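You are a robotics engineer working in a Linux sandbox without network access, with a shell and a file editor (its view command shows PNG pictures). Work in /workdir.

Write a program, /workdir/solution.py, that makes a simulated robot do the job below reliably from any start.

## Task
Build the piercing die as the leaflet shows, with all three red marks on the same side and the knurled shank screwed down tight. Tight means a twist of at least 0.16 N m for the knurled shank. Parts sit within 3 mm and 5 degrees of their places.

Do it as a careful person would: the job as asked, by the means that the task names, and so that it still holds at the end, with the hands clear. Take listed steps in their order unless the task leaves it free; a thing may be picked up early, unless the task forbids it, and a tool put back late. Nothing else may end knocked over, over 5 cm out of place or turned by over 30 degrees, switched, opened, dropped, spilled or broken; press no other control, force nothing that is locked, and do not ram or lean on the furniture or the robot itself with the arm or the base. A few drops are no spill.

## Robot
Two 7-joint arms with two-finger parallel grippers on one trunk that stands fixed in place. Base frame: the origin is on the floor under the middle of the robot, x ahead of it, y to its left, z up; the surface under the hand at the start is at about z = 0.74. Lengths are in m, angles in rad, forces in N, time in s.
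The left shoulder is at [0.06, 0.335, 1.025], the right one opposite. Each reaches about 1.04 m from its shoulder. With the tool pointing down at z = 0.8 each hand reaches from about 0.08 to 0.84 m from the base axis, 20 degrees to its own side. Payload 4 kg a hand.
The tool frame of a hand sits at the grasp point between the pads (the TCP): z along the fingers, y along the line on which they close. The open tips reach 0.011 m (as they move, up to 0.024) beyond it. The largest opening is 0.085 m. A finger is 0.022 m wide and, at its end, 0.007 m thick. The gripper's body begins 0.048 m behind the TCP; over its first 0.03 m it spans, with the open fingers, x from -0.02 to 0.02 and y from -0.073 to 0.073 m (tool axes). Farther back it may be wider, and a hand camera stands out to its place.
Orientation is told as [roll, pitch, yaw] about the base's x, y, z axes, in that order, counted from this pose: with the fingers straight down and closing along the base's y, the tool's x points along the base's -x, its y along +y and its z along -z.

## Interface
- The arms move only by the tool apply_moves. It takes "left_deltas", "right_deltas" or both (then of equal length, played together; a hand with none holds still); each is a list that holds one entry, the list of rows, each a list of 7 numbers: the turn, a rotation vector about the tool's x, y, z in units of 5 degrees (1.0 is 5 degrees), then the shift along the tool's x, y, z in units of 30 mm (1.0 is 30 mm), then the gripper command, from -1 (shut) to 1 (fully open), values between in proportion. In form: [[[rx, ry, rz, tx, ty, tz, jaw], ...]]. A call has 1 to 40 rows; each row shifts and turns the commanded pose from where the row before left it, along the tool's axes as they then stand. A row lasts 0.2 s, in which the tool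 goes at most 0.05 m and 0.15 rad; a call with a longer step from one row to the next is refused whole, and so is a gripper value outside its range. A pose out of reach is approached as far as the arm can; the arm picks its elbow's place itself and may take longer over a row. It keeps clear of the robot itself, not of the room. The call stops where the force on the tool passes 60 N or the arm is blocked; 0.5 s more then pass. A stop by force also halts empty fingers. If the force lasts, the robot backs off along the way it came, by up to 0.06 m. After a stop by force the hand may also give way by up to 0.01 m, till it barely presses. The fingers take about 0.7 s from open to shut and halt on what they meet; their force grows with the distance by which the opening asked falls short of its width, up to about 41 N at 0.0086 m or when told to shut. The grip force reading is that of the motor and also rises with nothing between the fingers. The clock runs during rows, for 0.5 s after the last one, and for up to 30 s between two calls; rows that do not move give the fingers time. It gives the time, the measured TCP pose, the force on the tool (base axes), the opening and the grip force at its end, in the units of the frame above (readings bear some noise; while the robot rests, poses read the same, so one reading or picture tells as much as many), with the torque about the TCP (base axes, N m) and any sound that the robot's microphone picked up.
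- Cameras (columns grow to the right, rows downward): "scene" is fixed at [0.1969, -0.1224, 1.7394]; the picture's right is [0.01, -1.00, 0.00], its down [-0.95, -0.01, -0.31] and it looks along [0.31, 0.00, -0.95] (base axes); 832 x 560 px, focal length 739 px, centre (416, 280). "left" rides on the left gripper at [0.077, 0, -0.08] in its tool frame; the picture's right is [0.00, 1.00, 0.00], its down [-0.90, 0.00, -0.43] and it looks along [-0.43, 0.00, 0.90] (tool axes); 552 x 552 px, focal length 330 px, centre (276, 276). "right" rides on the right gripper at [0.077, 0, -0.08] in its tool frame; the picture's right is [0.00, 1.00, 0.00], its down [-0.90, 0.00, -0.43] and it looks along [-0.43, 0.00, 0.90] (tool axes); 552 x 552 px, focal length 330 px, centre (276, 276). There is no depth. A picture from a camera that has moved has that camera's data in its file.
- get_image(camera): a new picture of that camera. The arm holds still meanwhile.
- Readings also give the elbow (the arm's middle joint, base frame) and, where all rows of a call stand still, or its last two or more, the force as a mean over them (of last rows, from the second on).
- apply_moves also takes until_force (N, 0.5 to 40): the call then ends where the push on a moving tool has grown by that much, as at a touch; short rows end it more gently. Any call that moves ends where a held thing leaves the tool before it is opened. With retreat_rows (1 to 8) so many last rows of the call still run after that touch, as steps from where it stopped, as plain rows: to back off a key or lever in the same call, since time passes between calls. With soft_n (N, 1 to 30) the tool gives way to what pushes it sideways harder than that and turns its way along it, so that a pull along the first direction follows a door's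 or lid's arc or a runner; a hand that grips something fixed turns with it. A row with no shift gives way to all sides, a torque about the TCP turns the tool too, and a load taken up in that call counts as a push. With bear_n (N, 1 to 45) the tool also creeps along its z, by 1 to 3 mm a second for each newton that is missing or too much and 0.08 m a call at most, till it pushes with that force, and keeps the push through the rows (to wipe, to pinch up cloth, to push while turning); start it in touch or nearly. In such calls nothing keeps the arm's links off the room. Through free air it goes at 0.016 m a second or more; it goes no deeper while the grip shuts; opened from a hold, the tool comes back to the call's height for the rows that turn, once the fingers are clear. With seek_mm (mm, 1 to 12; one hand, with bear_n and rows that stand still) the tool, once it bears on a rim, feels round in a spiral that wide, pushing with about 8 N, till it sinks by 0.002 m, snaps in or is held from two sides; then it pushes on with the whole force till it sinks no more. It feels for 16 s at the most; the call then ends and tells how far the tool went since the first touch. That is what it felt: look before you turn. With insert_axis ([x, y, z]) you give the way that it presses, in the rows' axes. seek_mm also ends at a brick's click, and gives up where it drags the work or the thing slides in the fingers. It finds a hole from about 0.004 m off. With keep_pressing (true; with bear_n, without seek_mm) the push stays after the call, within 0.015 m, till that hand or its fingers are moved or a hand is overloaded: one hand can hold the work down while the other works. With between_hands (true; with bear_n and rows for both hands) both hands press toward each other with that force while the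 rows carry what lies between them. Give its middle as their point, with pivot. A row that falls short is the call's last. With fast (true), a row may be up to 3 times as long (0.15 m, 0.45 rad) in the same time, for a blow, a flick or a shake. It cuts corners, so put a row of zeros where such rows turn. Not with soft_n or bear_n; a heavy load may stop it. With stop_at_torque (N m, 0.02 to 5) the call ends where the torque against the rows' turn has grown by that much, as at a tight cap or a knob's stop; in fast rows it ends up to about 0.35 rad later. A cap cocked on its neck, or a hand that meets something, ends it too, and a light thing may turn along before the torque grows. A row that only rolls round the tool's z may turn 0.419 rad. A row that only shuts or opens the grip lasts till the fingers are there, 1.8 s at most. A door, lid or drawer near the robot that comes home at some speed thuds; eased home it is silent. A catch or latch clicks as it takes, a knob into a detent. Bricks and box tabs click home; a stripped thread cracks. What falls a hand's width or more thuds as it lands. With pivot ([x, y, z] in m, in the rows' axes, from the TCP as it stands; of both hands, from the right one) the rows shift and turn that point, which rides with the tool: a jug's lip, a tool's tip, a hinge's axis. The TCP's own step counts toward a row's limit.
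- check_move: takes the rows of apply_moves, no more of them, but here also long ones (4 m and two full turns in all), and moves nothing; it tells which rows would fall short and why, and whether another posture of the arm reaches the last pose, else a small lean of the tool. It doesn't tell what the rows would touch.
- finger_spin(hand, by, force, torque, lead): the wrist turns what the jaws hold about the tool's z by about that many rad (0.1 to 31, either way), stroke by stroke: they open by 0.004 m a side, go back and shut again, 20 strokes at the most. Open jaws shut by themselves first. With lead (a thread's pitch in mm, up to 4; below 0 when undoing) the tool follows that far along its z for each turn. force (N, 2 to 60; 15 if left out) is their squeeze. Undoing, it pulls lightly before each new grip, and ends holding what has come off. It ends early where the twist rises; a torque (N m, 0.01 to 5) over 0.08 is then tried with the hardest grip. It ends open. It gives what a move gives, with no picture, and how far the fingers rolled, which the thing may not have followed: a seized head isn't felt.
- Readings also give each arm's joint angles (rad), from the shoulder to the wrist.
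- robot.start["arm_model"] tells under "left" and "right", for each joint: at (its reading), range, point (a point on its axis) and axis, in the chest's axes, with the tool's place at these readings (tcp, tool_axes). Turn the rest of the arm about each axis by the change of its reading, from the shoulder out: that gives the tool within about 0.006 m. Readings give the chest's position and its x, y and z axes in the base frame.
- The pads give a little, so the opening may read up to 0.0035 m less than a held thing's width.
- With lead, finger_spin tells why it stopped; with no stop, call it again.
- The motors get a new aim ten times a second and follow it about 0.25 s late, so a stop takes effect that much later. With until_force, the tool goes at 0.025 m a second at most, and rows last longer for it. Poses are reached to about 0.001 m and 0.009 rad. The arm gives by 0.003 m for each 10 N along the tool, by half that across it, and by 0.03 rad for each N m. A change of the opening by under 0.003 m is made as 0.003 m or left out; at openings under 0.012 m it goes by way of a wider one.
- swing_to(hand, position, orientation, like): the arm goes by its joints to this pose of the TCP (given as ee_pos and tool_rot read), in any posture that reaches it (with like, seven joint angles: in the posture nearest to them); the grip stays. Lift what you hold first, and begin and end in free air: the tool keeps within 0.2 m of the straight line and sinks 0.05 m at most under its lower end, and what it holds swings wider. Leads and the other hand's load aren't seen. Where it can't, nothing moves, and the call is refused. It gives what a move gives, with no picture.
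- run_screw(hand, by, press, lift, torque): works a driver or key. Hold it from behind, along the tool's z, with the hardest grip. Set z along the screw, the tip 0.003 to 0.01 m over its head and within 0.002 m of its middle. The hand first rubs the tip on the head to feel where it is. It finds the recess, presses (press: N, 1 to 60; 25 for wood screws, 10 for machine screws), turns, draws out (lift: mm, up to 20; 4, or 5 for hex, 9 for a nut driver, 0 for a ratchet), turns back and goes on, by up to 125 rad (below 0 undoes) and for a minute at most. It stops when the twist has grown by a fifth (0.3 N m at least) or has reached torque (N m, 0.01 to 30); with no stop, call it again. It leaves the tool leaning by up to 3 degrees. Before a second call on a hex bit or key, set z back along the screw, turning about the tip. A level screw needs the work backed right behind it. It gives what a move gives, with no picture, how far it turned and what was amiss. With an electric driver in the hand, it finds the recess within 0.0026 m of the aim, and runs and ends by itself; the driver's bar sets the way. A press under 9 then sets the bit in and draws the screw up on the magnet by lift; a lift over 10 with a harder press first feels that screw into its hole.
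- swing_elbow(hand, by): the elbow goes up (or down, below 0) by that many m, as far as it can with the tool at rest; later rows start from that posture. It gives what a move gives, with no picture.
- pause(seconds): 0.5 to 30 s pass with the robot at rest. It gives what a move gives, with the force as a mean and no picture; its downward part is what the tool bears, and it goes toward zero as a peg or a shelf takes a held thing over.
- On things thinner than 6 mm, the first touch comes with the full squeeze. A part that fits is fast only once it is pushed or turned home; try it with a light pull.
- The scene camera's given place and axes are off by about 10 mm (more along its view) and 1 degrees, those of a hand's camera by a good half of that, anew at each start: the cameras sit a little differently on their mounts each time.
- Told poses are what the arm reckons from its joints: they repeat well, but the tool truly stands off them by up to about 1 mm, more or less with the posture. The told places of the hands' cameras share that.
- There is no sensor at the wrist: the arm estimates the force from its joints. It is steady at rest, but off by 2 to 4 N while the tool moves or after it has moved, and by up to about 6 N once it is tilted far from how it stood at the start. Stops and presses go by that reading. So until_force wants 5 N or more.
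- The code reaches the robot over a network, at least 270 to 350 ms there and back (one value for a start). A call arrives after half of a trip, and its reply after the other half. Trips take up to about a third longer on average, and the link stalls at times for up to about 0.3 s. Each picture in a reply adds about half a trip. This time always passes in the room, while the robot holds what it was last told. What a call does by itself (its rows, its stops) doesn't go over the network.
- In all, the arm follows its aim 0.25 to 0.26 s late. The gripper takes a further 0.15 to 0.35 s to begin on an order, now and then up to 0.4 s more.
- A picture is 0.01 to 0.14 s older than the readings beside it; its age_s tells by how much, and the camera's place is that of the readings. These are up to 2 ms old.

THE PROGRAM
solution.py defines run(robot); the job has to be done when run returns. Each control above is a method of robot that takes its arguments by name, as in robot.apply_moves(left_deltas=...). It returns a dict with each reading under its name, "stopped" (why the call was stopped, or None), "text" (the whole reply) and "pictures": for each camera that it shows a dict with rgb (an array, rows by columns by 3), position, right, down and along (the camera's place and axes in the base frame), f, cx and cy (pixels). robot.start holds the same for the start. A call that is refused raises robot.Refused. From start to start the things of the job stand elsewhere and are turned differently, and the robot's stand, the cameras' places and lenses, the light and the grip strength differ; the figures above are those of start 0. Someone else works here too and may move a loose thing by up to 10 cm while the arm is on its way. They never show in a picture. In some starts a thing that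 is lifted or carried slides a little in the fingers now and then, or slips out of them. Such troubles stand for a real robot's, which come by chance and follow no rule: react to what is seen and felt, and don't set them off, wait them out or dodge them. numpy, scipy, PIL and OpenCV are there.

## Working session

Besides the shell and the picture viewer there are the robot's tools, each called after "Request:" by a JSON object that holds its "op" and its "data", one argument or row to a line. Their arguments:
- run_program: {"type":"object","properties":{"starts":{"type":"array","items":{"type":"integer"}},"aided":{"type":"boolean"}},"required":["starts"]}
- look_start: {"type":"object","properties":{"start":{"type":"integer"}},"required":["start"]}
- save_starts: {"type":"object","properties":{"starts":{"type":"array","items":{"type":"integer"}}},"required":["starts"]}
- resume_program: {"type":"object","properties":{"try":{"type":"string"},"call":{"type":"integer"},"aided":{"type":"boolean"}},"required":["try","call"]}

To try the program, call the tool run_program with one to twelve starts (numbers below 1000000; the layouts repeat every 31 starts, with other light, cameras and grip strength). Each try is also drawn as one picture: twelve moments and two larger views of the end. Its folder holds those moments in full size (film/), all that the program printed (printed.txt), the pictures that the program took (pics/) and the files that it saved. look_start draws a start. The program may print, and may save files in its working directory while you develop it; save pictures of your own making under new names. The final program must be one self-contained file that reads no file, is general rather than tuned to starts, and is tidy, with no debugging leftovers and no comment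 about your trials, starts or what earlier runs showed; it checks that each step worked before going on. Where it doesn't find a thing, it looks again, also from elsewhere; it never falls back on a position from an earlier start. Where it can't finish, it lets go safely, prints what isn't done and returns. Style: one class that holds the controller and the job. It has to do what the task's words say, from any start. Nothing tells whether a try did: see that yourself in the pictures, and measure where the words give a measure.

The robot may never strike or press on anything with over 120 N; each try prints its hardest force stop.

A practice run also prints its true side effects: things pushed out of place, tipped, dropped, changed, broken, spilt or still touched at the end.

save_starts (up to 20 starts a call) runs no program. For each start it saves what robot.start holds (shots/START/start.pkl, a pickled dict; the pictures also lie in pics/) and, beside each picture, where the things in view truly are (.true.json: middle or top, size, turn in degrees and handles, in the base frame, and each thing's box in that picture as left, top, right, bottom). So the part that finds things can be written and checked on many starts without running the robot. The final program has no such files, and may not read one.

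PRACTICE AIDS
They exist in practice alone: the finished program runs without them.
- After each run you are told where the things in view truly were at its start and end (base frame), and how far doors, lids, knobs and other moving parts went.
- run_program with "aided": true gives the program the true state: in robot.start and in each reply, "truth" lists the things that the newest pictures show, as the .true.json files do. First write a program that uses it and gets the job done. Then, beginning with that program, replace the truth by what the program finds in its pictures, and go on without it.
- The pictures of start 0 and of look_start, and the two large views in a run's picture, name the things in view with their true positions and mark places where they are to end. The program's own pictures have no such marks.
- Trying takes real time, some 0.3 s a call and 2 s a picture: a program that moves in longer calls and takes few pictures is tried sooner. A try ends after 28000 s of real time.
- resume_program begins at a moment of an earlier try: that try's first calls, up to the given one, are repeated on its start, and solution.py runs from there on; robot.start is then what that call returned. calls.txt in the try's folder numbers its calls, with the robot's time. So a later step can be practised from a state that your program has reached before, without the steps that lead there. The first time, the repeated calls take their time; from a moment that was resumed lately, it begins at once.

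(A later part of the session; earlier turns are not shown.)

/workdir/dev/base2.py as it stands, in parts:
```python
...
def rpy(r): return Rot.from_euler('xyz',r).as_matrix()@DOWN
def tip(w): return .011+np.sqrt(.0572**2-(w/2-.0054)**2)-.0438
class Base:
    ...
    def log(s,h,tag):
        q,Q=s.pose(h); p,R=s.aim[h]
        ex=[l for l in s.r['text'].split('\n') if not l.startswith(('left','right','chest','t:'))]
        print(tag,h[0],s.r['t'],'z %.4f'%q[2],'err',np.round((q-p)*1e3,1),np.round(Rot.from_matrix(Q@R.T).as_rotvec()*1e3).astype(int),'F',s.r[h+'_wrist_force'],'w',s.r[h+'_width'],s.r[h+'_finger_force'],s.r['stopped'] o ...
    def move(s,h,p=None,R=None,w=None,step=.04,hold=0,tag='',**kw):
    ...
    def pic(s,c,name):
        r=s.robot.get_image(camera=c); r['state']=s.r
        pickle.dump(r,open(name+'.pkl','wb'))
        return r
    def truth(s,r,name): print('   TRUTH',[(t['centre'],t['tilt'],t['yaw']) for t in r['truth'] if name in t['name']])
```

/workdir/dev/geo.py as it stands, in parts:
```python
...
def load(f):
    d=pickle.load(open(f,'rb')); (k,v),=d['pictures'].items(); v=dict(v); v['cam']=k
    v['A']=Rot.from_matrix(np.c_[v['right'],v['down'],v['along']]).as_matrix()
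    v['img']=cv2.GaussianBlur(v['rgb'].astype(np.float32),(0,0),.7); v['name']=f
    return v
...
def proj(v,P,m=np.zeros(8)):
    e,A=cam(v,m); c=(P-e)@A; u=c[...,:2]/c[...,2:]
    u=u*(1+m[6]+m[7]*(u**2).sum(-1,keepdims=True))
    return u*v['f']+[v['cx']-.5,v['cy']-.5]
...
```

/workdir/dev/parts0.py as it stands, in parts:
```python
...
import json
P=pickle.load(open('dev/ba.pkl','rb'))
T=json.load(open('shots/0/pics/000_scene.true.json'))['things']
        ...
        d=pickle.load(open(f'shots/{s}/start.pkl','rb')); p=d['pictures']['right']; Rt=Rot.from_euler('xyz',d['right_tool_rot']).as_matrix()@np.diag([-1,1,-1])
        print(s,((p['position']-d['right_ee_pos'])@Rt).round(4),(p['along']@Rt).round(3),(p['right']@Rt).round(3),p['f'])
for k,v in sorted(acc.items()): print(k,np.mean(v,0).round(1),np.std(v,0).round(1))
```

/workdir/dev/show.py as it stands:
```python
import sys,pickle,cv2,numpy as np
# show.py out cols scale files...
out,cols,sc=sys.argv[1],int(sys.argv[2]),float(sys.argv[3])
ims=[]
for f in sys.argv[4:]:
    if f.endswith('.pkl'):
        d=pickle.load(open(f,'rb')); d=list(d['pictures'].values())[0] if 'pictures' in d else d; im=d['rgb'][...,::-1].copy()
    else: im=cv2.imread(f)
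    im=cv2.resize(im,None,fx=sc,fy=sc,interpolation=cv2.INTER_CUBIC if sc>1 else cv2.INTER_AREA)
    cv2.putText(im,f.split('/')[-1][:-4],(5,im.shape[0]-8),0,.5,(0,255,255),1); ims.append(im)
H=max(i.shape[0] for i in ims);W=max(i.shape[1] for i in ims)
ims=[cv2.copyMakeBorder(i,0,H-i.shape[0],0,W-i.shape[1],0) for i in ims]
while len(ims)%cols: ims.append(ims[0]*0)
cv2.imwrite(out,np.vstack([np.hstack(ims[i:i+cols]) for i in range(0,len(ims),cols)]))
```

```bash
cd /workdir; cat runs/005_start0/printed.txt | grep -v '^shut\| at ' | cut -c1-330
```

```text
lift r 10.4 z 0.8229 err [-0.   0.  -0.3] [-2 -1  0] F [-0.1, -0.6, -3.9] w 0.054 40.3  
hover r 17.3 z 0.8013 err [0.4 0.3 0.1] [-2 -2  5] F [0.5, -1.0, -2.9] w 0.054 40.7  
   TRUTH [([0.531, -0.1, 0.782], 0, -90.0)]
down r 20.1 z 0.7914 err [-0.2 -0.1  6.2] [-2  1  3] F [0.7, -1.2, -1.6] w 0.054 40.9 stopped in row 6 (right hand): the force on the tool changed by as much as was asked; the commanded pose now lies on the row's line, as far along as the tool got ["stopped in row 6 (right hand): the force on the tool changed by as much as was a
rest r 21.5 z 0.7914 err [0. 0. 0.] [0 0 0] F [0.8, -1.5, -2.0] w 0.054 40.9  
open r 23.8 z 0.7903 err [ 0.   0.2 -1.1] [8 0 0] F [0.6, -0.6, 1.0] w 0.0624 0.1  
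up r 24.9 z 0.8170 err [-0.2 -0.1 -0.2] [ 6 -2 -1] F [1.1, -0.2, -0.4] w 0.0624 0.0  
   TRUTH [([0.53, -0.1, 0.772], 0, -90.0)]
lift r 34.6 z 0.8299 err [-0.1  0.  -0.5] [-3  0  0] F [-0.2, -0.1, -0.3] w 0.0137 40.9  
hover r 41.2 z 0.8237 err [ 0.4  0.2 -0.7] [2 0 4] F [0.9, -0.2, 1.0] w 0.0137 40.7  
   TRUTH [([0.539, -0.084, 0.798], 0, -90.0), ([0.522, -0.302, 0.774], 0, -97.0), ([0.516, -0.35, 0.774], 0, -97.0)]
down r 44.5 z 0.8061 err [-0.1  0.6  5.7] [1 0 3] F [-1.2, -0.3, 1.2] w 0.0137 40.8 stopped in row 8 (right hand): the force on the tool changed by as much as was asked; the commanded pose now lies on the row's line, as far along as the tool got ["stopped in row 8 (right hand): the force on the tool changed by as much as was ask
rest r 46.0 z 0.8061 err [ 0.  -0.1  0. ] [0 0 0] F [-1.1, -0.3, 0.7] w 0.0137 40.7  
open r 47.4 z 0.8061 err [ 0.  -0.1  0. ] [0 0 0] F [-1.0, -0.5, 0.4] w 0.0228 0.1  
up r 48.5 z 0.8404 err [ 0.  -0.7  0. ] [ 0  0 -2] F [0.8, -1.0, 1.0] w 0.0228 0.0  
   TRUTH [([0.539, -0.085, 0.772], 0, -90.0), ([0.522, -0.302, 0.774], 0, -97.0), ([0.516, -0.35, 0.774], 0, -97.0)]
lift r 58.4 z 0.8307 err [0.2 0.2 0.3] [ 2  3 -1] F [0.9, -0.3, -1.0] w 0.0137 40.9  
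hover r 63.8 z 0.8241 err [-0.  -0.1 -0.3] [0 2 0] F [0.6, 0.3, 0.3] w 0.0137 40.9  
   TRUTH [([0.539, -0.085, 0.772], 0, -90.0), ([0.539, -0.115, 0.798], 0, -90.0), ([0.516, -0.35, 0.774], 0, -97.0)]
down r 67.0 z 0.8064 err [0.4 0.6 6. ] [ 0  1 -2] F [-0.3, -0.2, 2.2] w 0.0137 40.8 stopped in row 8 (right hand): the force on the tool changed by as much as was asked; the commanded pose now lies on the row's line, as far along as the tool got ["stopped in row 8 (right hand): the force on the tool changed by as much as was ask
rest r 68.5 z 0.8064 err [0. 0. 0.] [0 0 0] F [-0.1, 0.0, 2.4] w 0.0137 40.7  
open r 69.9 z 0.8063 err [-0.1  0.  -0.1] [0 0 0] F [0.2, 0.1, 1.5] w 0.0228 0.1  
up r 71.0 z 0.8404 err [-0.2 -0.7  0. ] [ 2 -2  0] F [0.6, -0.5, -0.4] w 0.0228 0.1  
   TRUTH [([0.539, -0.085, 0.772], 0, -90.0), ([0.539, -0.114, 0.772], 0, -90.0), ([0.516, -0.35, 0.774], 0, -97.0)]
lift r 80.9 z 0.8305 err [0.1 0.1 0.1] [-1 -1  1] F [1.8, -0.4, 0.2] w 0.0137 41.2  
hover r 87.4 z 0.8244 err [ 0.3 -0.3  0. ] [-4  0  2] F [0.0, -1.1, 1.6] w 0.0137 40.6  
   TRUTH [([0.539, -0.085, 0.772], 0, -90.0), ([0.539, -0.114, 0.772], 0, -90.0), ([0.513, -0.101, 0.798], 0, -90.0)]
down r 90.7 z 0.8062 err [ 0.  -0.   5.8] [-3  0  1] F [0.4, -1.1, 1.7] w 0.0137 40.7 stopped in row 9 (right hand): the force on the tool changed by as much as was asked; the commanded pose now lies on the row's line, as far along as the tool got ["stopped in row 9 (right hand): the force on the tool changed by as much as was a
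rest r 92.9 z 0.8063 err [-0.2  0.6  0.1] [ 0 -2  0] F [1.7, -2.2, 3.2] w 0.0137 41.0  
open r 94.4 z 0.8060 err [-0.4  0.3 -0.2] [ 0 -2  0] F [0.8, -3.2, 3.4] w 0.0223 0.0  
up r 95.5 z 0.8406 err [ 0.3 -0.3  0.2] [ 4  1 -1] F [0.4, 0.5, -0.2] w 0.0228 0.0  
   TRUTH [([0.539, -0.085, 0.772], 0, -90.0), ([0.539, -0.114, 0.772], 0, -90.0), ([0.513, -0.101, 0.772], 0, -90.0)]
lift l 108.2 z 0.8975 err [-0.2  0.4  0.3] [-3  0 -4] F [-1.1, -2.9, -1.8] w 0.0199 41.2  
hover l 115.6 z 0.8948 err [ 0.  -0.1 -0.4] [ 3 -2  0] F [-0.8, -3.4, -2.8] w 0.0199 41.2  
   TRUTH [([0.497, 0.197, 0.806], 0, -100.0), ([0.53, -0.166, 0.834], 0, -90.0)]
down l 119.5 z 0.8691 err [ 0.1 -0.3  7.9] [1 1 0] F [0.5, -2.2, -0.8] w 0.0199 40.9 stopped in row 12 (left hand): the force on the tool changed by as much as was asked; the commanded pose now lies on the row's line, as far along as the tool got ["stopped in row 12 (left hand): the force on the tool changed by as much as was as
rest l 120.9 z 0.8691 err [ 0.  -0.1  0. ] [1 0 0] F [0.5, -2.3, -1.6] w 0.0199 41.1  
open l 122.4 z 0.8694 err [ 0.1 -0.1  0.3] [ 1 -2  0] F [0.5, -2.2, 0.9] w 0.0281 0.1  
up l 123.7 z 0.9109 err [-0.5  0.4 -0.3] [1 1 0] F [-0.1, -4.1, 0.0] w 0.0281 0.2  
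   TRUTH [([0.497, 0.197, 0.806], 0, -100.0), ([0.53, -0.166, 0.808], 0, -90.0)]
lift l 137.1 z 0.8971 err [ 0.1 -0.1 -0.1] [0 1 0] F [-0.1, -2.6, -2.3] w 0.0199 41.1  
hover l 143.4 z 0.8956 err [-0.1 -0.   0.4] [-2  0  2] F [0.4, -2.4, -0.7] w 0.0199 40.6  
   TRUTH [([0.531, -0.034, 0.834], 0, -90.0), ([0.53, -0.166, 0.808], 0, -90.0)]
down l 147.3 z 0.8694 err [0.2 0.6 8.2] [-1  2  1] F [-1.7, -2.0, -1.4] w 0.0199 40.5 stopped in row 12 (left hand): the force on the tool changed by as much as was asked; the commanded pose now lies on the row's line, as far along as the tool got ["stopped in row 12 (left hand): the force on the tool changed by as much as was a
rest l 148.8 z 0.8694 err [ 0.  -0.1  0. ] [0 0 0] F [-1.5, -1.9, -2.3] w 0.0199 40.7  
open l 150.3 z 0.8696 err [ 0.1 -0.2  0.2] [0 0 0] F [-1.5, -2.1, 0.5] w 0.0281 0.1  
up l 151.6 z 0.9112 err [ 0.1 -0.6 -0. ] [0 0 0] F [-0.4, -2.5, -0.5] w 0.0281 0.0  
   TRUTH [([0.53, -0.034, 0.808], 0, -91.0), ([0.53, -0.166, 0.808], 0, -90.0)]
lift l 162.7 z 0.8562 err [ 0.1 -0.7 -0.1] [ 1 -3  0] F [-0.4, -3.1, -2.7] w 0.0329 40.6  
hover l 170.5 z 0.9412 err [-0.1  0.7 -1.1] [0 2 2] F [2.4, -2.8, -1.3] w 0.0329 40.4  
   TRUTH [([0.528, -0.166, 0.904], 0, -90.0), ([0.406, 0.079, 0.789], 0, -100.0)]
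down l 179.7 z 0.8347 err [ 0.2 -0.3  5.4] [0 1 1] F [-0.1, -1.9, 1.0] w 0.0329 40.7 stopped in row 38 (left hand): the force on the tool changed by as much as was asked; the commanded pose now lies on the row's line, as far along as the tool got ["stopped in row 38 (left hand): the force on the tool changed by as much as was as
rest l 181.2 z 0.8347 err [0. 0. 0.] [0 0 0] F [0.0, -1.5, 0.7] w 0.0329 40.6  
open l 183.0 z 0.8347 err [0. 0. 0.] [0 0 0] F [0.4, -1.8, 0.5] w 0.0413 0.0  
up l 184.6 z 0.9581 err [-0.9 -0.3 -0.2] [0 0 0] F [-1.9, -2.8, 0.7] w 0.0413 0.1  
   TRUTH [([0.529, -0.167, 0.797], 0, -90.0), ([0.406, 0.079, 0.789], 0, -100.0)]
lift l 196.4 z 0.8567 err [-0.3 -0.7  0.4] [-3 -1 -2] F [-0.3, -2.2, -2.4] w 0.0329 40.7  
hover l 203.7 z 0.9419 err [ 0.   0.1 -0.4] [1 2 0] F [-0.6, -2.0, -1.4] w 0.0329 40.8  
   TRUTH [([0.529, -0.167, 0.797], 0, -90.0), ([0.529, -0.034, 0.905], 0, -90.0)]
down l 213.0 z 0.8346 err [ 0.1 -0.   5.3] [1 1 0] F [-1.3, -4.1, 1.0] w 0.0329 40.7 stopped in row 38 (left hand): the force on the tool changed by as much as was asked; the commanded pose now lies on the row's line, as far along as the tool got ["stopped in row 38 (left hand): the force on the tool changed by as much as was as
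rest l 215.2 z 0.8346 err [0.1 0.  0. ] [0 0 0] F [-1.1, -4.3, 0.6] w 0.0329 40.8  
open l 216.7 z 0.8336 err [ 0.1 -0.1 -1. ] [0 0 0] F [-0.7, -4.4, 0.7] w 0.0413 0.1  
up l 218.3 z 0.9586 err [-0.8 -0.1  0.3] [ 0 -2  0] F [0.1, -2.4, 0.3] w 0.0413 0.0  
   TRUTH [([0.529, -0.167, 0.797], 0, -90.0), ([0.529, -0.034, 0.797], 0, -90.0)]
lift r 234.8 z 0.8168 err [-0.  -0.3  1.6] [-2 -1  0] F [0.4, -0.4, -5.3] w 0.054 40.6  
hover r 241.1 z 0.9004 err [ 0.   0.1 -0.8] [ 2 -2  0] F [1.1, -0.7, -3.4] w 0.054 40.8  
   TRUTH [([0.53, -0.1, 0.886], 0, -90.0)]
down r 246.5 z 0.8505 err [ 0.6 -0.3  7.3] [1 1 0] F [1.4, -0.4, -1.4] w 0.054 40.9 stopped in row 20 (right hand): the force on the tool changed by as much as was asked; the commanded pose now lies on the row's line, as far along as the tool got ["stopped in row 20 (right hand): the force on the tool changed by as much as was a
rest r 248.0 z 0.8505 err [-0.9  0.1  0. ] [0 0 0] F [1.6, -0.2, -1.9] w 0.054 41.6  
open r 250.2 z 0.8505 err [-0.9  0.   0. ] [0 0 0] F [1.6, -0.1, 0.8] w 0.0619 0.1  
up r 251.5 z 0.9172 err [-0.4 -0.6  0. ] [ 1 -2  0] F [1.4, -0.3, 0.3] w 0.0619 0.1  
   TRUTH [([0.53, -0.1, 0.836], 0, -90.0)]
lift l 265.9 z 0.8342 err [-0.1  0.3  0.1] [ 2 -2 -3] F [-0.3, -1.5, -2.9] w 0.0348 40.6  
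hover l 273.3 z 0.9202 err [0.  0.1 0.1] [-5  0  4] F [0.0, -2.3, 0.5] w 0.0348 40.5  
   TRUTH [([0.43, 0.209, 0.774], 0, -100.0), ([0.53, -0.167, 0.889], 0, -90.0)]
down l 278.7 z 0.8727 err [-0.7  0.4 10.6] [-2  2  1] F [-0.5, 0.6, 0.1] w 0.0348 40.5 stopped in row 20 (left hand): the force on the tool changed by as much as was asked; the commanded pose now lies on the row's line, as far along as the tool got ["stopped in row 20 (left hand): the force on the tool changed by as much as was 
rest l 280.2 z 0.8727 err [0. 0. 0.] [0 0 2] F [-0.4, 0.5, -0.2] w 0.0348 40.7  
open l 282.0 z 0.8727 err [0.1 0.1 0. ] [ 0  0 -7] F [-0.7, -0.6, 0.3] w 0.0432 0.0  
up l 283.2 z 0.9362 err [-0.1 -0.3  0.1] [-1  0 -7] F [0.1, -2.0, 0.1] w 0.0432 0.1  
   TRUTH [([0.43, 0.209, 0.774], 0, -100.0), ([0.53, -0.166, 0.842], 0, -91.0)]
lift l 296.0 z 0.8341 err [-0.2 -0.3 -0. ] [3 2 1] F [1.6, -3.2, -1.3] w 0.0348 40.4  
hover l 303.5 z 0.9210 err [0.  0.5 0.9] [ 0 -5  0] F [1.1, -2.8, 0.2] w 0.0348 40.7  
   TRUTH [([0.531, -0.034, 0.89], 1, -91.0), ([0.53, -0.166, 0.842], 0, -91.0)]
down l 308.9 z 0.8733 err [-0.1 -0.1 11.2] [0 6 0] F [1.7, -2.0, 1.1] w 0.0348 40.8 stopped in row 20 (left hand): the force on the tool changed by as much as was asked; the commanded pose now lies on the row's line, as far along as the tool got ["stopped in row 20 (left hand): the force on the tool changed by as much as was ask
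rest l 310.4 z 0.8733 err [0. 0. 0.] [0 0 0] F [1.6, -1.9, 0.7] w 0.0348 40.6  
open l 311.8 z 0.8733 err [0.  0.1 0. ] [0 0 0] F [1.9, -2.0, 0.5] w 0.0432 0.1  
up l 313.8 z 0.9339 err [-0.1  0.2 -2.2] [0 0 0] F [1.0, -2.9, 0.6] w 0.0432 0.1  
   TRUTH [([0.53, -0.034, 0.842], 0, -91.0), ([0.53, -0.166, 0.842], 0, -91.0)]
lift r 329.4 z 0.8414 err [-0.1 -0.1  0. ] [1 0 0] F [0.7, -0.5, -0.7] w 0.0127 41.0  
hover r 347.1 z 0.9177 err [-0.2  0.9  0.3] [-5  0 -3] F [0.6, 0.8, 0.6] w 0.0127 41.0  
   TRUTH [([0.538, -0.085, 0.876], 1, -90.0), ([0.57, -0.308, 0.77], 0, -97.0), ([0.564, -0.356, 0.77], 0, -97.0)]
down r 352.3 z 0.8719 err [ 0.3 -0.3  5.5] [-2  0 -2] F [2.2, -0.4, 2.6] w 0.0127 40.8 stopped in row 18 (right hand): the force on the tool changed by as much as was asked; the commanded pose now lies on the row's line, as far along as the tool got ["stopped in row 18 (right hand): the force on the tool changed by as much as wa
rest r 353.7 z 0.8719 err [0. 0. 0.] [0 0 0] F [1.9, -0.3, 2.0] w 0.0127 40.8  
open r 355.1 z 0.8719 err [-0.1 -0.1  0. ] [8 2 0] F [1.1, -0.2, 1.5] w 0.0216 0.2  
up r 357.2 z 0.9324 err [-0.5 -0.4 -1. ] [4 1 0] F [1.4, -0.2, 0.3] w 0.0216 0.1  
   TRUTH [([0.539, -0.086, 0.83], 0, -90.0), ([0.57, -0.308, 0.77], 0, -97.0), ([0.564, -0.356, 0.77], 0, -97.0)]
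lift r 368.2 z 0.8411 err [-0.3  0.3 -0.3] [-1 -1  2] F [0.2, -0.4, -0.1] w 0.0127 40.8  
hover r 375.2 z 0.9180 err [ 0.5 -0.5  0.6] [0 2 0] F [1.1, 0.3, 1.1] w 0.0127 40.3  
   TRUTH [([0.539, -0.086, 0.83], 0, -90.0), ([0.538, -0.115, 0.876], 1, -90.0), ([0.564, -0.356, 0.77], 0, -97.0)]
down r 380.6 z 0.8719 err [ 0.4 -0.2  5.5] [0 1 0] F [1.1, -0.6, 2.3] w 0.0127 40.6 stopped in row 18 (right hand): the force on the tool changed by as much as was asked; the commanded pose now lies on the row's line, as far along as the tool got ["stopped in row 18 (right hand): the force on the tool changed by as much as was a
rest r 382.8 z 0.8719 err [-0.2  0.2  0. ] [-4 -2  0] F [3.0, -2.0, 1.4] w 0.0127 40.8  
open r 384.2 z 0.8716 err [-0.5  0.9 -0.3] [-4 -2  0] F [0.9, -0.4, 1.2] w 0.0216 0.0  
up r 385.5 z 0.9335 err [-0.4  0.8  0.1] [-1 -3  0] F [0.1, -0.7, -0.2] w 0.0216 0.1  
   TRUTH [([0.538, -0.084, 0.83], 0, -90.0), ([0.538, -0.114, 0.83], 0, -90.0), ([0.564, -0.356, 0.77], 0, -97.0)]
lift r 396.0 z 0.8414 err [0.  0.5 0. ] [ 0 -1  0] F [0.2, -0.4, -1.7] w 0.0127 40.7  
hover r 402.2 z 0.9177 err [0.2 0.1 0.3] [-3  3 -3] F [0.7, -1.0, 1.1] w 0.0127 41.6  
   TRUTH [([0.538, -0.084, 0.83], 0, -90.0), ([0.538, -0.114, 0.83], 0, -90.0), ([0.513, -0.1, 0.877], 0, -90.0)]
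down r 407.6 z 0.8711 err [-0.1 -0.   4.7] [-1 -1  3] F [-0.6, -0.4, 1.9] w 0.0127 40.8 stopped in row 18 (right hand): the force on the tool changed by as much as was asked; the commanded pose now lies on the row's line, as far along as the tool got ["stopped in row 18 (right hand): the force on the tool changed by as much as w
rest r 409.1 z 0.8711 err [0.1 0.  0. ] [0 0 0] F [-0.4, -0.6, 1.3] w 0.0127 41.1  
open r 410.5 z 0.8711 err [0.1 0.  0. ] [0 0 0] F [-0.4, -0.5, 1.2] w 0.0216 0.0  
up r 411.8 z 0.9337 err [ 0.2 -0.4  0.3] [ 0 -2  0] F [0.3, 0.1, -0.7] w 0.0216 0.1  
   TRUTH [([0.539, -0.085, 0.83], 0, -90.0), ([0.539, -0.115, 0.83], 0, -90.0), ([0.513, -0.1, 0.83], 0, -90.0)]
lift r 424.8 z 0.8320 err [-0.  -0.4  0.3] [ 1  0 -1] F [-0.9, -1.3, -1.7] w 0.0281 40.8  
hover r 443.0 z 0.9109 err [-0.1  0.3 -0.8] [ 0  0 -3] F [1.5, -0.3, -1.1] w 0.0281 41.5  
   TRUTH [([0.531, -0.1, 0.878], 1, 22.0)]
down r 445.5 z 0.9060 err [ 0.  -0.2  9.3] [-3 -2 -2] F [0.9, -0.3, -0.4] w 0.0281 40.7 stopped in row 5 (right hand): the force on the tool changed by as much as was asked; the commanded pose now lies on the row's line, as far along as the tool got ["stopped in row 5 (right hand): the force on the tool changed by as much as was
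seek r 463.0 z 0.9058 err [-1.   1.6 -0.2] [ 3  2 -6] F [-4.8, -4.9, 7.7] w 0.0281 40.9  ['the right tool went since the first touch: [-0.0011, 0.0016, -0.0002]']
down r 464.6 z 0.9059 err [0.4 0.1 9.2] [-2 -3  0] F [-1.8, -3.0, -1.9] w 0.0281 40.8 stopped in row 4 (right hand): the force on the tool changed by as much as was asked; the commanded pose now lies on the row's line, as far along as the tool got ["stopped in row 4 (right hand): the force on the tool changed by as much as was a
rest r 466.1 z 0.9059 err [0.1 0.2 0. ] [0 0 0] F [-1.9, -4.9, -1.8] w 0.0281 40.6  
open r 467.9 z 0.9058 err [-0.7  2.2 -0.1] [0 0 0] F [0.2, -1.5, 1.2] w 0.036 0.2  
up r 469.0 z 0.9278 err [-0.1  0.7  0.1] [2 1 0] F [-0.1, -0.8, -0.1] w 0.036 0.0  
   TRUTH [([0.529, -0.098, 0.873], 0, 22.0)]
```

```bash
cd /workdir
R=runs/005_start0; python3 dev/show.py dev/a.png 4 .75 $R/{pun0_side,shank_side,block_hover,ins2_hover,ins2_done,pil1_hover,spr1_hover,upper_hover,bush1_hover,pun2_hover,pun2_done,shank_hover}.pkl
```

```text
(no output)
```

View /workdir/dev/a.png

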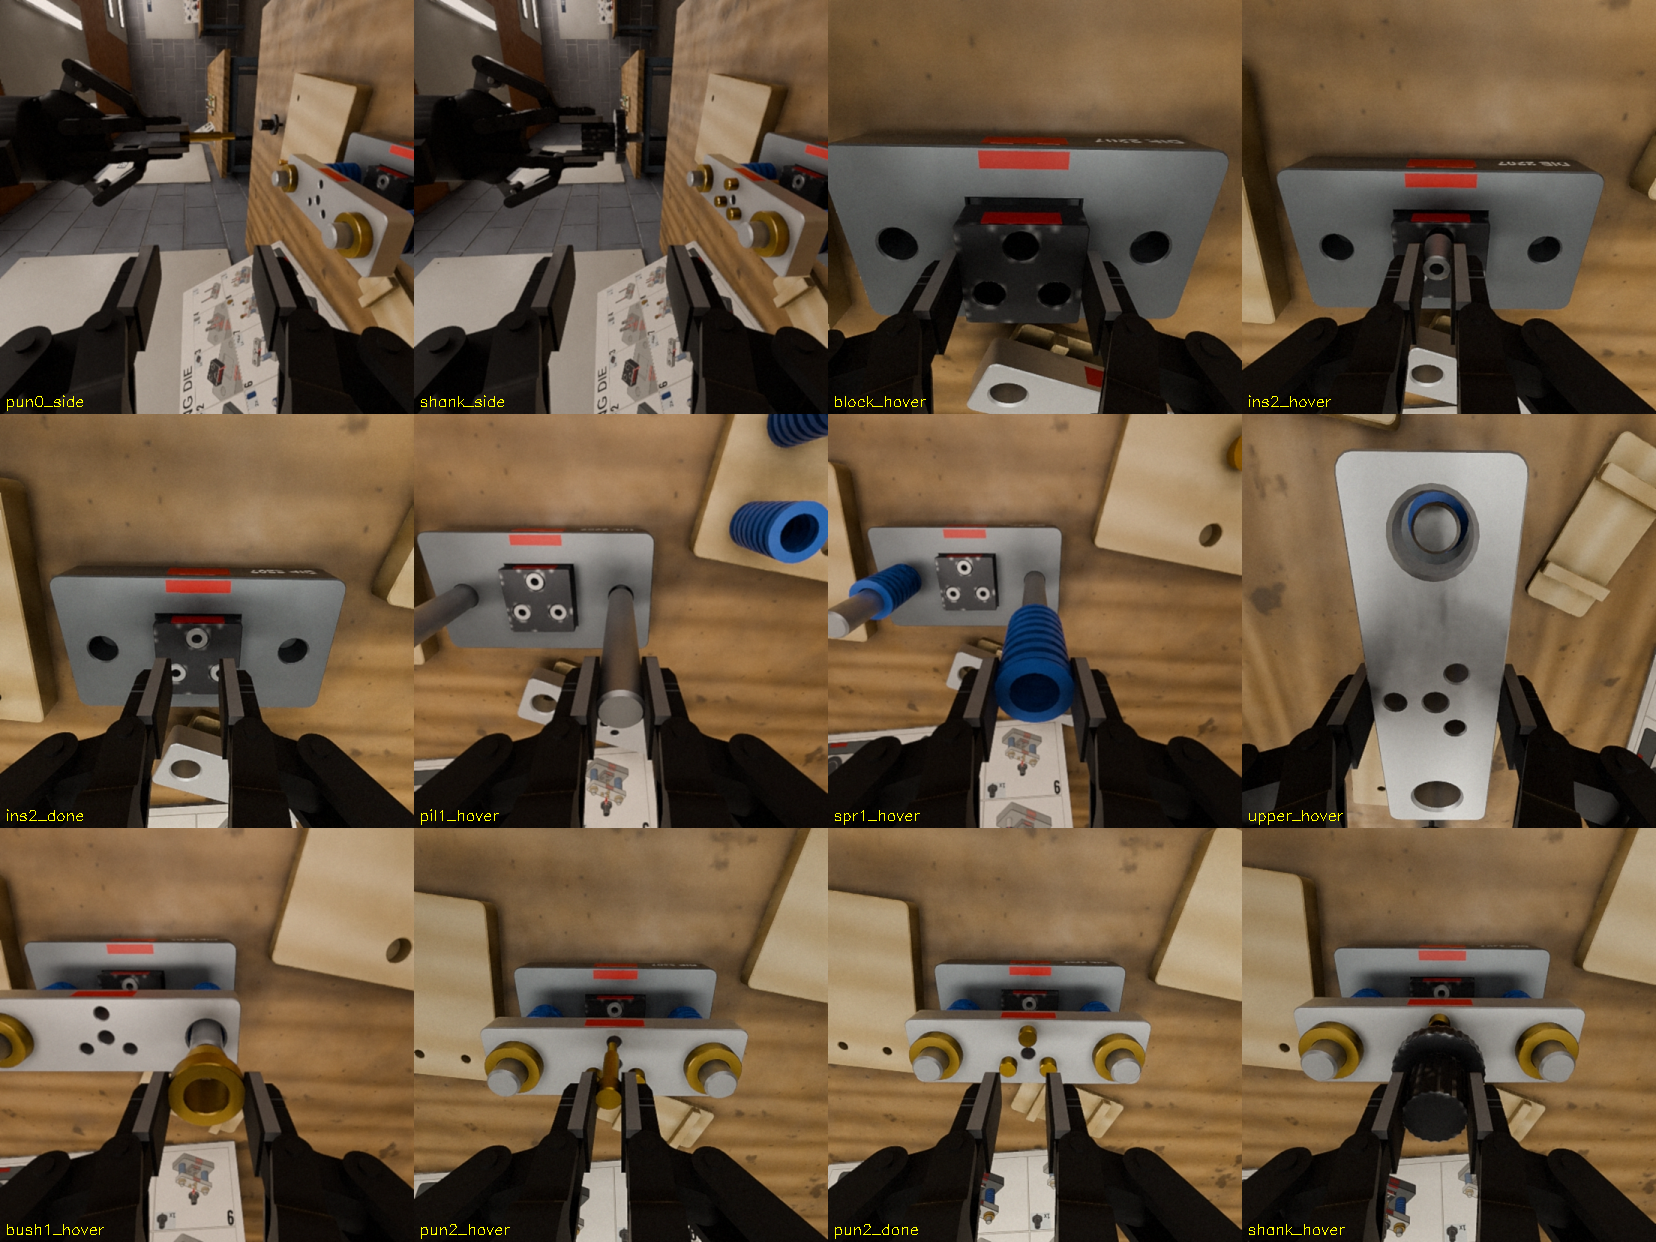

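```bash
cd /workdir; tail -9 runs/005_start0/calls.txt; cat > dev/side.py <<'E'
import sys; sys.path.insert(0,'dev')
from geo import *
P=pickle.load(open('dev/ba.pkl','rb')); m=np.array([P['L%d'%i] for i in range(8)])
ims=[]
for n in('pun0_side','shank_side'):
    f=f'runs/005_start0/{n}.pkl'; v=load(f); p=np.array(pickle.load(open(f,'rb'))['state']['right_ee_pos'])
    s=7; X,Z=np.meshgrid(np.arange(-50*s,50*s)/s/1e3,-np.arange(-35*s,75*s)/s/1e3)
    u=proj(v,p+np.dstack([X,0*X,Z]),m).astype(np.float32)
    im=cv2.remap(v['rgb'][...,::-1].copy(),u[...,0],u[...,1],cv2.INTER_CUBIC); im=(255*(im/255.)**.5).astype(np.uint8)
    for k in range(-30,75,10):
        for j in range(-50,50,10): cv2.circle(im,((j+50)*s,(k+35)*s),1,(0,255,0),-1)
        cv2.putText(im,str(k),(0,(k+35)*s),0,.4,(0,255,255))
    ims.append(im)
cv2.imwrite('dev/a.png',np.hstack(ims))
E
python3 dev/side.py
cat dev/base2.py > solution.py; cat >> solution.py <<'E'
def run(robot):
    b=Base(robot); h='right'
    def spin(**kw):
        b.r=robot.finger_spin(hand=h,**kw); print(kw); b.log(h,'spin'); print(b.r[h+'_tool_rot'],b.r[h+'_ft_torque'],b.r[h+'_joint angles'][6],[k for k in b.r if not k.startswith(('left','right'))])
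        r=b.pic(h,'s%d'%b.r['t']); b.truth(r,'shank'); b.truth(r,'shoe')
    spin(by=6.3,force=15,torque=.22,lead=1.5)
    spin(by=31,force=15,torque=.22,lead=1.5)
    spin(by=6,force=15,torque=.22,lead=1.5)
E
```

```text
247 443.4 s get_image
248 445.5 s apply_moves
249 463.0 s apply_moves
250 464.6 s apply_moves
251 466.1 s apply_moves
252 467.9 s apply_moves
253 469.0 s apply_moves
254 469.4 s get_image
255 471.4 s apply_moves
```

View /workdir/dev/a.png

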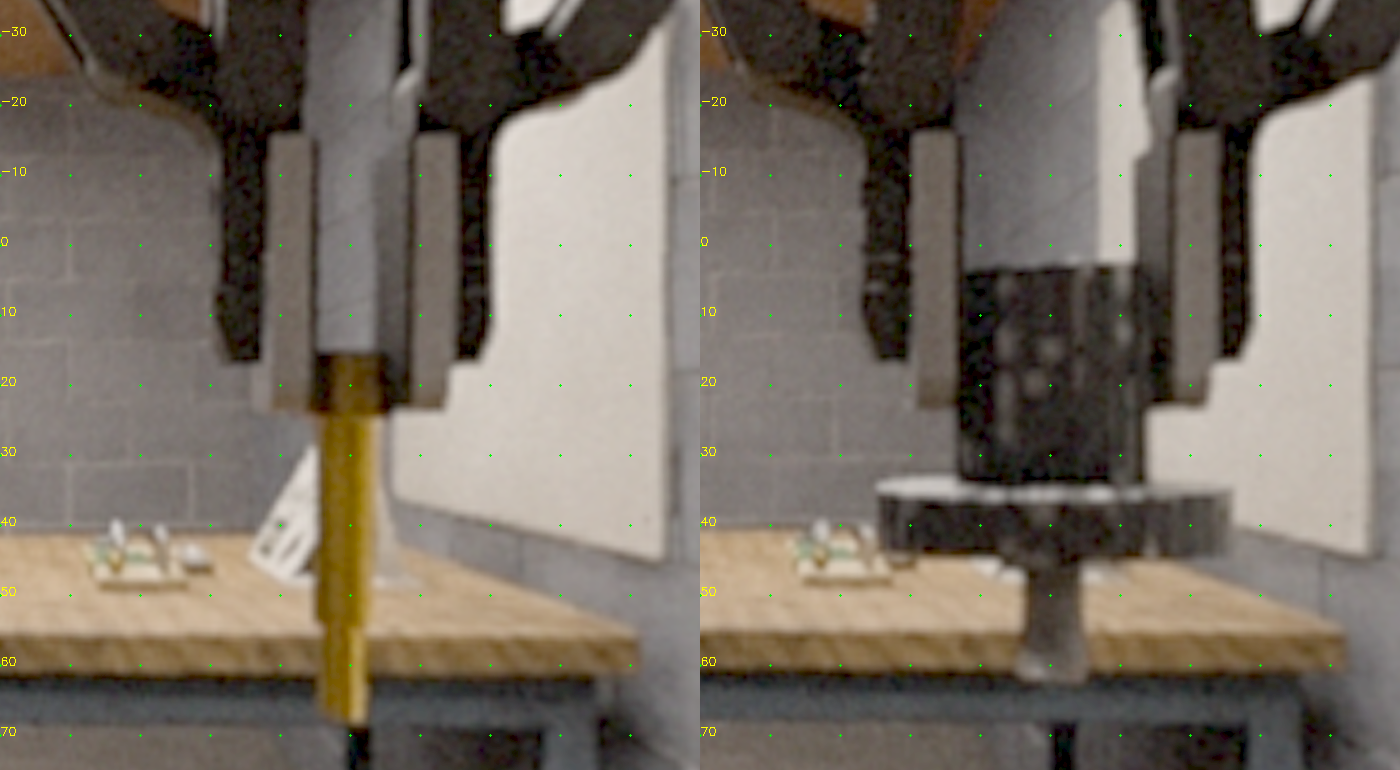

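Request:
{"op": "resume_program", "data": {
  "try": "005_start0",
  "call": 249,
  "aided": true
}}

```text
start 0: the program ran to its end; ended at 579 s after 6 calls; force stops 0; side effects: none; picture: runs/006_start0/film.png
truly, at the start (base frame, m): guide pillar middle [0.497, 0.197, 0.806], turned -100.0 degrees; die spring middle [0.473, 0.067, 0.789], turned -100.0 degrees; guide bush middle [0.43, 0.209, 0.774], turned -100.0 degrees; guide pillar middle [0.486, 0.138, 0.806], turned -100.0 degrees; die spring middle [0.406, 0.079, 0.789], turned -100.0 degrees; guide bush middle [0.418, 0.142, 0.774], turned -100.0 degrees; die block middle [0.461, -0.261, 0.774], turned -97.0 degrees; die insert middle [0.528, -0.255, 0.774], turned -97.0 degrees; piercing punch middle [0.576, -0.26, 0.77], turned -97.0 degrees; die insert middle [0.522, -0.302, 0.774], turned -97.0 degrees; piercing punch middle [0.57, -0.308, 0.77], turned -97.0 degrees; die insert middle [0.516, -0.35, 0.774], turned -97.0 degrees; piercing punch middle [0.564, -0.356, 0.77], turned -97.0 degrees; upper die shoe middle [0.666, -0.05, 0.77], turned -113.0 degrees; knurled shank middle [0.511, -0.51, 0.769], turned 22.0 degrees; pillar board middle [0.451, 0.134, 0.75], turned -100.0 degrees
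truly, at the end (base frame, m): guide pillar middle [0.529, -0.034, 0.808], turned -89.0 degrees; die spring middle [0.53, -0.166, 0.797], turned -90.0 degrees; guide bush middle [0.529, -0.033, 0.842], turned -89.0 degrees; guide pillar middle [0.53, -0.166, 0.808], turned -87.0 degrees; die spring middle [0.53, -0.033, 0.797], turned -89.0 degrees; guide bush middle [0.53, -0.166, 0.842], turned -89.0 degrees; die block middle [0.53, -0.1, 0.772], turned -90.0 degrees; upper die shoe middle [0.529, -0.099, 0.836], turned -89.0 degrees; knurled shank middle [0.529, -0.099, 0.867], turned 31.0 degrees; lower die shoe middle [0.53, -0.1, 0.754], turned -90.0 degrees; shoe rest middle [0.666, -0.05, 0.75], turned -113.0 degrees; punch board middle [0.503, -0.322, 0.752], turned -97.0 degrees; pillar board middle [0.451, 0.134, 0.75], turned -100.0 degrees; leaflet middle [0.862, -0.193, 0.873], turned -84.0 degrees
{'by': 6.3, 'force': 15, 'torque': 0.22, 'lead': 1.5}
spin r 485.9 z 0.9044 err [ 0.5  0.1 -1.3] [  -8    8 3129] F [0.1, -0.9, 0.5] w 0.042 0.1  ['fingers rolled: 6.301', 'strokes: 3']
[0.005, 0.005, 3.12] [0.11, -0.1, 0.01] -0.546 ['stopped', 'text', 't', 'chest position', 'chest axes', 'fingers rolled', 'strokes', 'truth', 'pictures']
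   TRUTH [([0.529, -0.098, 0.872], 0, 21.0)]
   TRUTH [([0.529, -0.098, 0.836], 0, -90.0), ([0.53, -0.1, 0.754], 0, -90.0)]
{'by': 31, 'force': 15, 'torque': 0.22, 'lead': 1.5}
spin r 550.6 z 0.9015 err [-1.3 -0.8 -4.2] [ 14  -6 159] F [1.4, -0.4, -0.2] w 0.0425 0.0  ['fingers rolled: 15.533', 'strokes: 6']
[0.014, -0.007, 0.15] [0.29, 0.1, 0.14] -3.04 ['stopped', 'text', 't', 'chest position', 'chest axes', 'fingers rolled', 'strokes', 'truth', 'pictures']
   TRUTH [([0.529, -0.099, 0.868], 0, -149.0)]
   TRUTH [([0.529, -0.099, 0.836], 0, -90.0), ([0.53, -0.1, 0.754], 0, -90.0)]
{'by': 6, 'force': 15, 'torque': 0.22, 'lead': 1.5}
spin r 578.3 z 0.9020 err [-0.3 -1.9 -3.7] [   7  -20 1170] F [-0.3, -0.6, 0.5] w 0.0427 0.0 the twist at the wrist rose to the torque asked for ['fingers rolled: 2.496', 'strokes: 3', 'stopped: the twist at the wrist rose to the torque asked for']
[-0.005, -0.019, 1.161] [0.36, -0.15, -0.03] -2.164 ['stopped', 'text', 't', 'chest position', 'chest axes', 'fingers rolled', 'strokes', 'truth', 'pictures']
   TRUTH [([0.529, -0.099, 0.867], 0, 31.0)]
   TRUTH [([0.529, -0.099, 0.836], 0, -89.0), ([0.53, -0.1, 0.754], 0, -90.0)]
```

```bash
cd /workdir
cat dev/base2.py > solution.py; cat >> solution.py <<'E'
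import time
def run(robot):
    b=Base(robot)
    for h,s in(('left',1),('right',-1)):
        b.move(h,[.45,s*.33,1.03],rpy([0,0,s*1.6]),w=.085); b.move(h,[.5,s*.25,1.0],rpy([0,0,s*np.pi]),tag='home'); print(b.r[h+'_joint angles']); b.pic(h,h+'0')
        b.move(h,[.62,s*.25,1.0],rpy([0,.5,s*np.pi]),tag='far'); print(b.r[h+'_joint angles']); b.pic(h,h+'1')
        if s==1: b.move(h,[.4,.45,1.03],rpy([0,0,np.pi]))
    b.move(h,[.68,0,.98],rpy([0,.5,-np.pi+.4]),tag='mid'); print(b.r[h+'_joint angles']); b.pic(h,h+'2')
    b.move(h,[.55,0,.98],rpy([0,.2,-np.pi+.4]),tag='mid'); print(b.r[h+'_joint angles']); b.pic(h,h+'3')
    for rows in([[0,0,0,1,0,0,1]],[[0,0,0,1,0,0,1],[0,0,0,12,0,0,1],[0,0,0,-12,0,0,1]],[[0,0,30,0,0,0,1],[0,0,30,0,0,0,1]]):
        t=time.time(); r=robot.check_move(right_deltas=[rows]); r.pop('truth',0); print(r,time.time()-t)
    b.move(h,[.7,-.3,.95],rpy([0,0,np.pi]))
    for x in(.76,.775,.785,.8,.76): b.move(h,[x,-.335,.9],rpy([0,0,np.pi]),tag='reach%.3f'%x,until_force=39); print(b.r[h+'_joint angles'])
    b.move(h,[.4,-.45,1.03],rpy([0,0,np.pi])); b.pic('scene','scene')
    t=time.time(); a=np.random.rand(3000,3000); (a*a+a).sum(); print(time.time()-t)
E
```

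```text
(no output)
```

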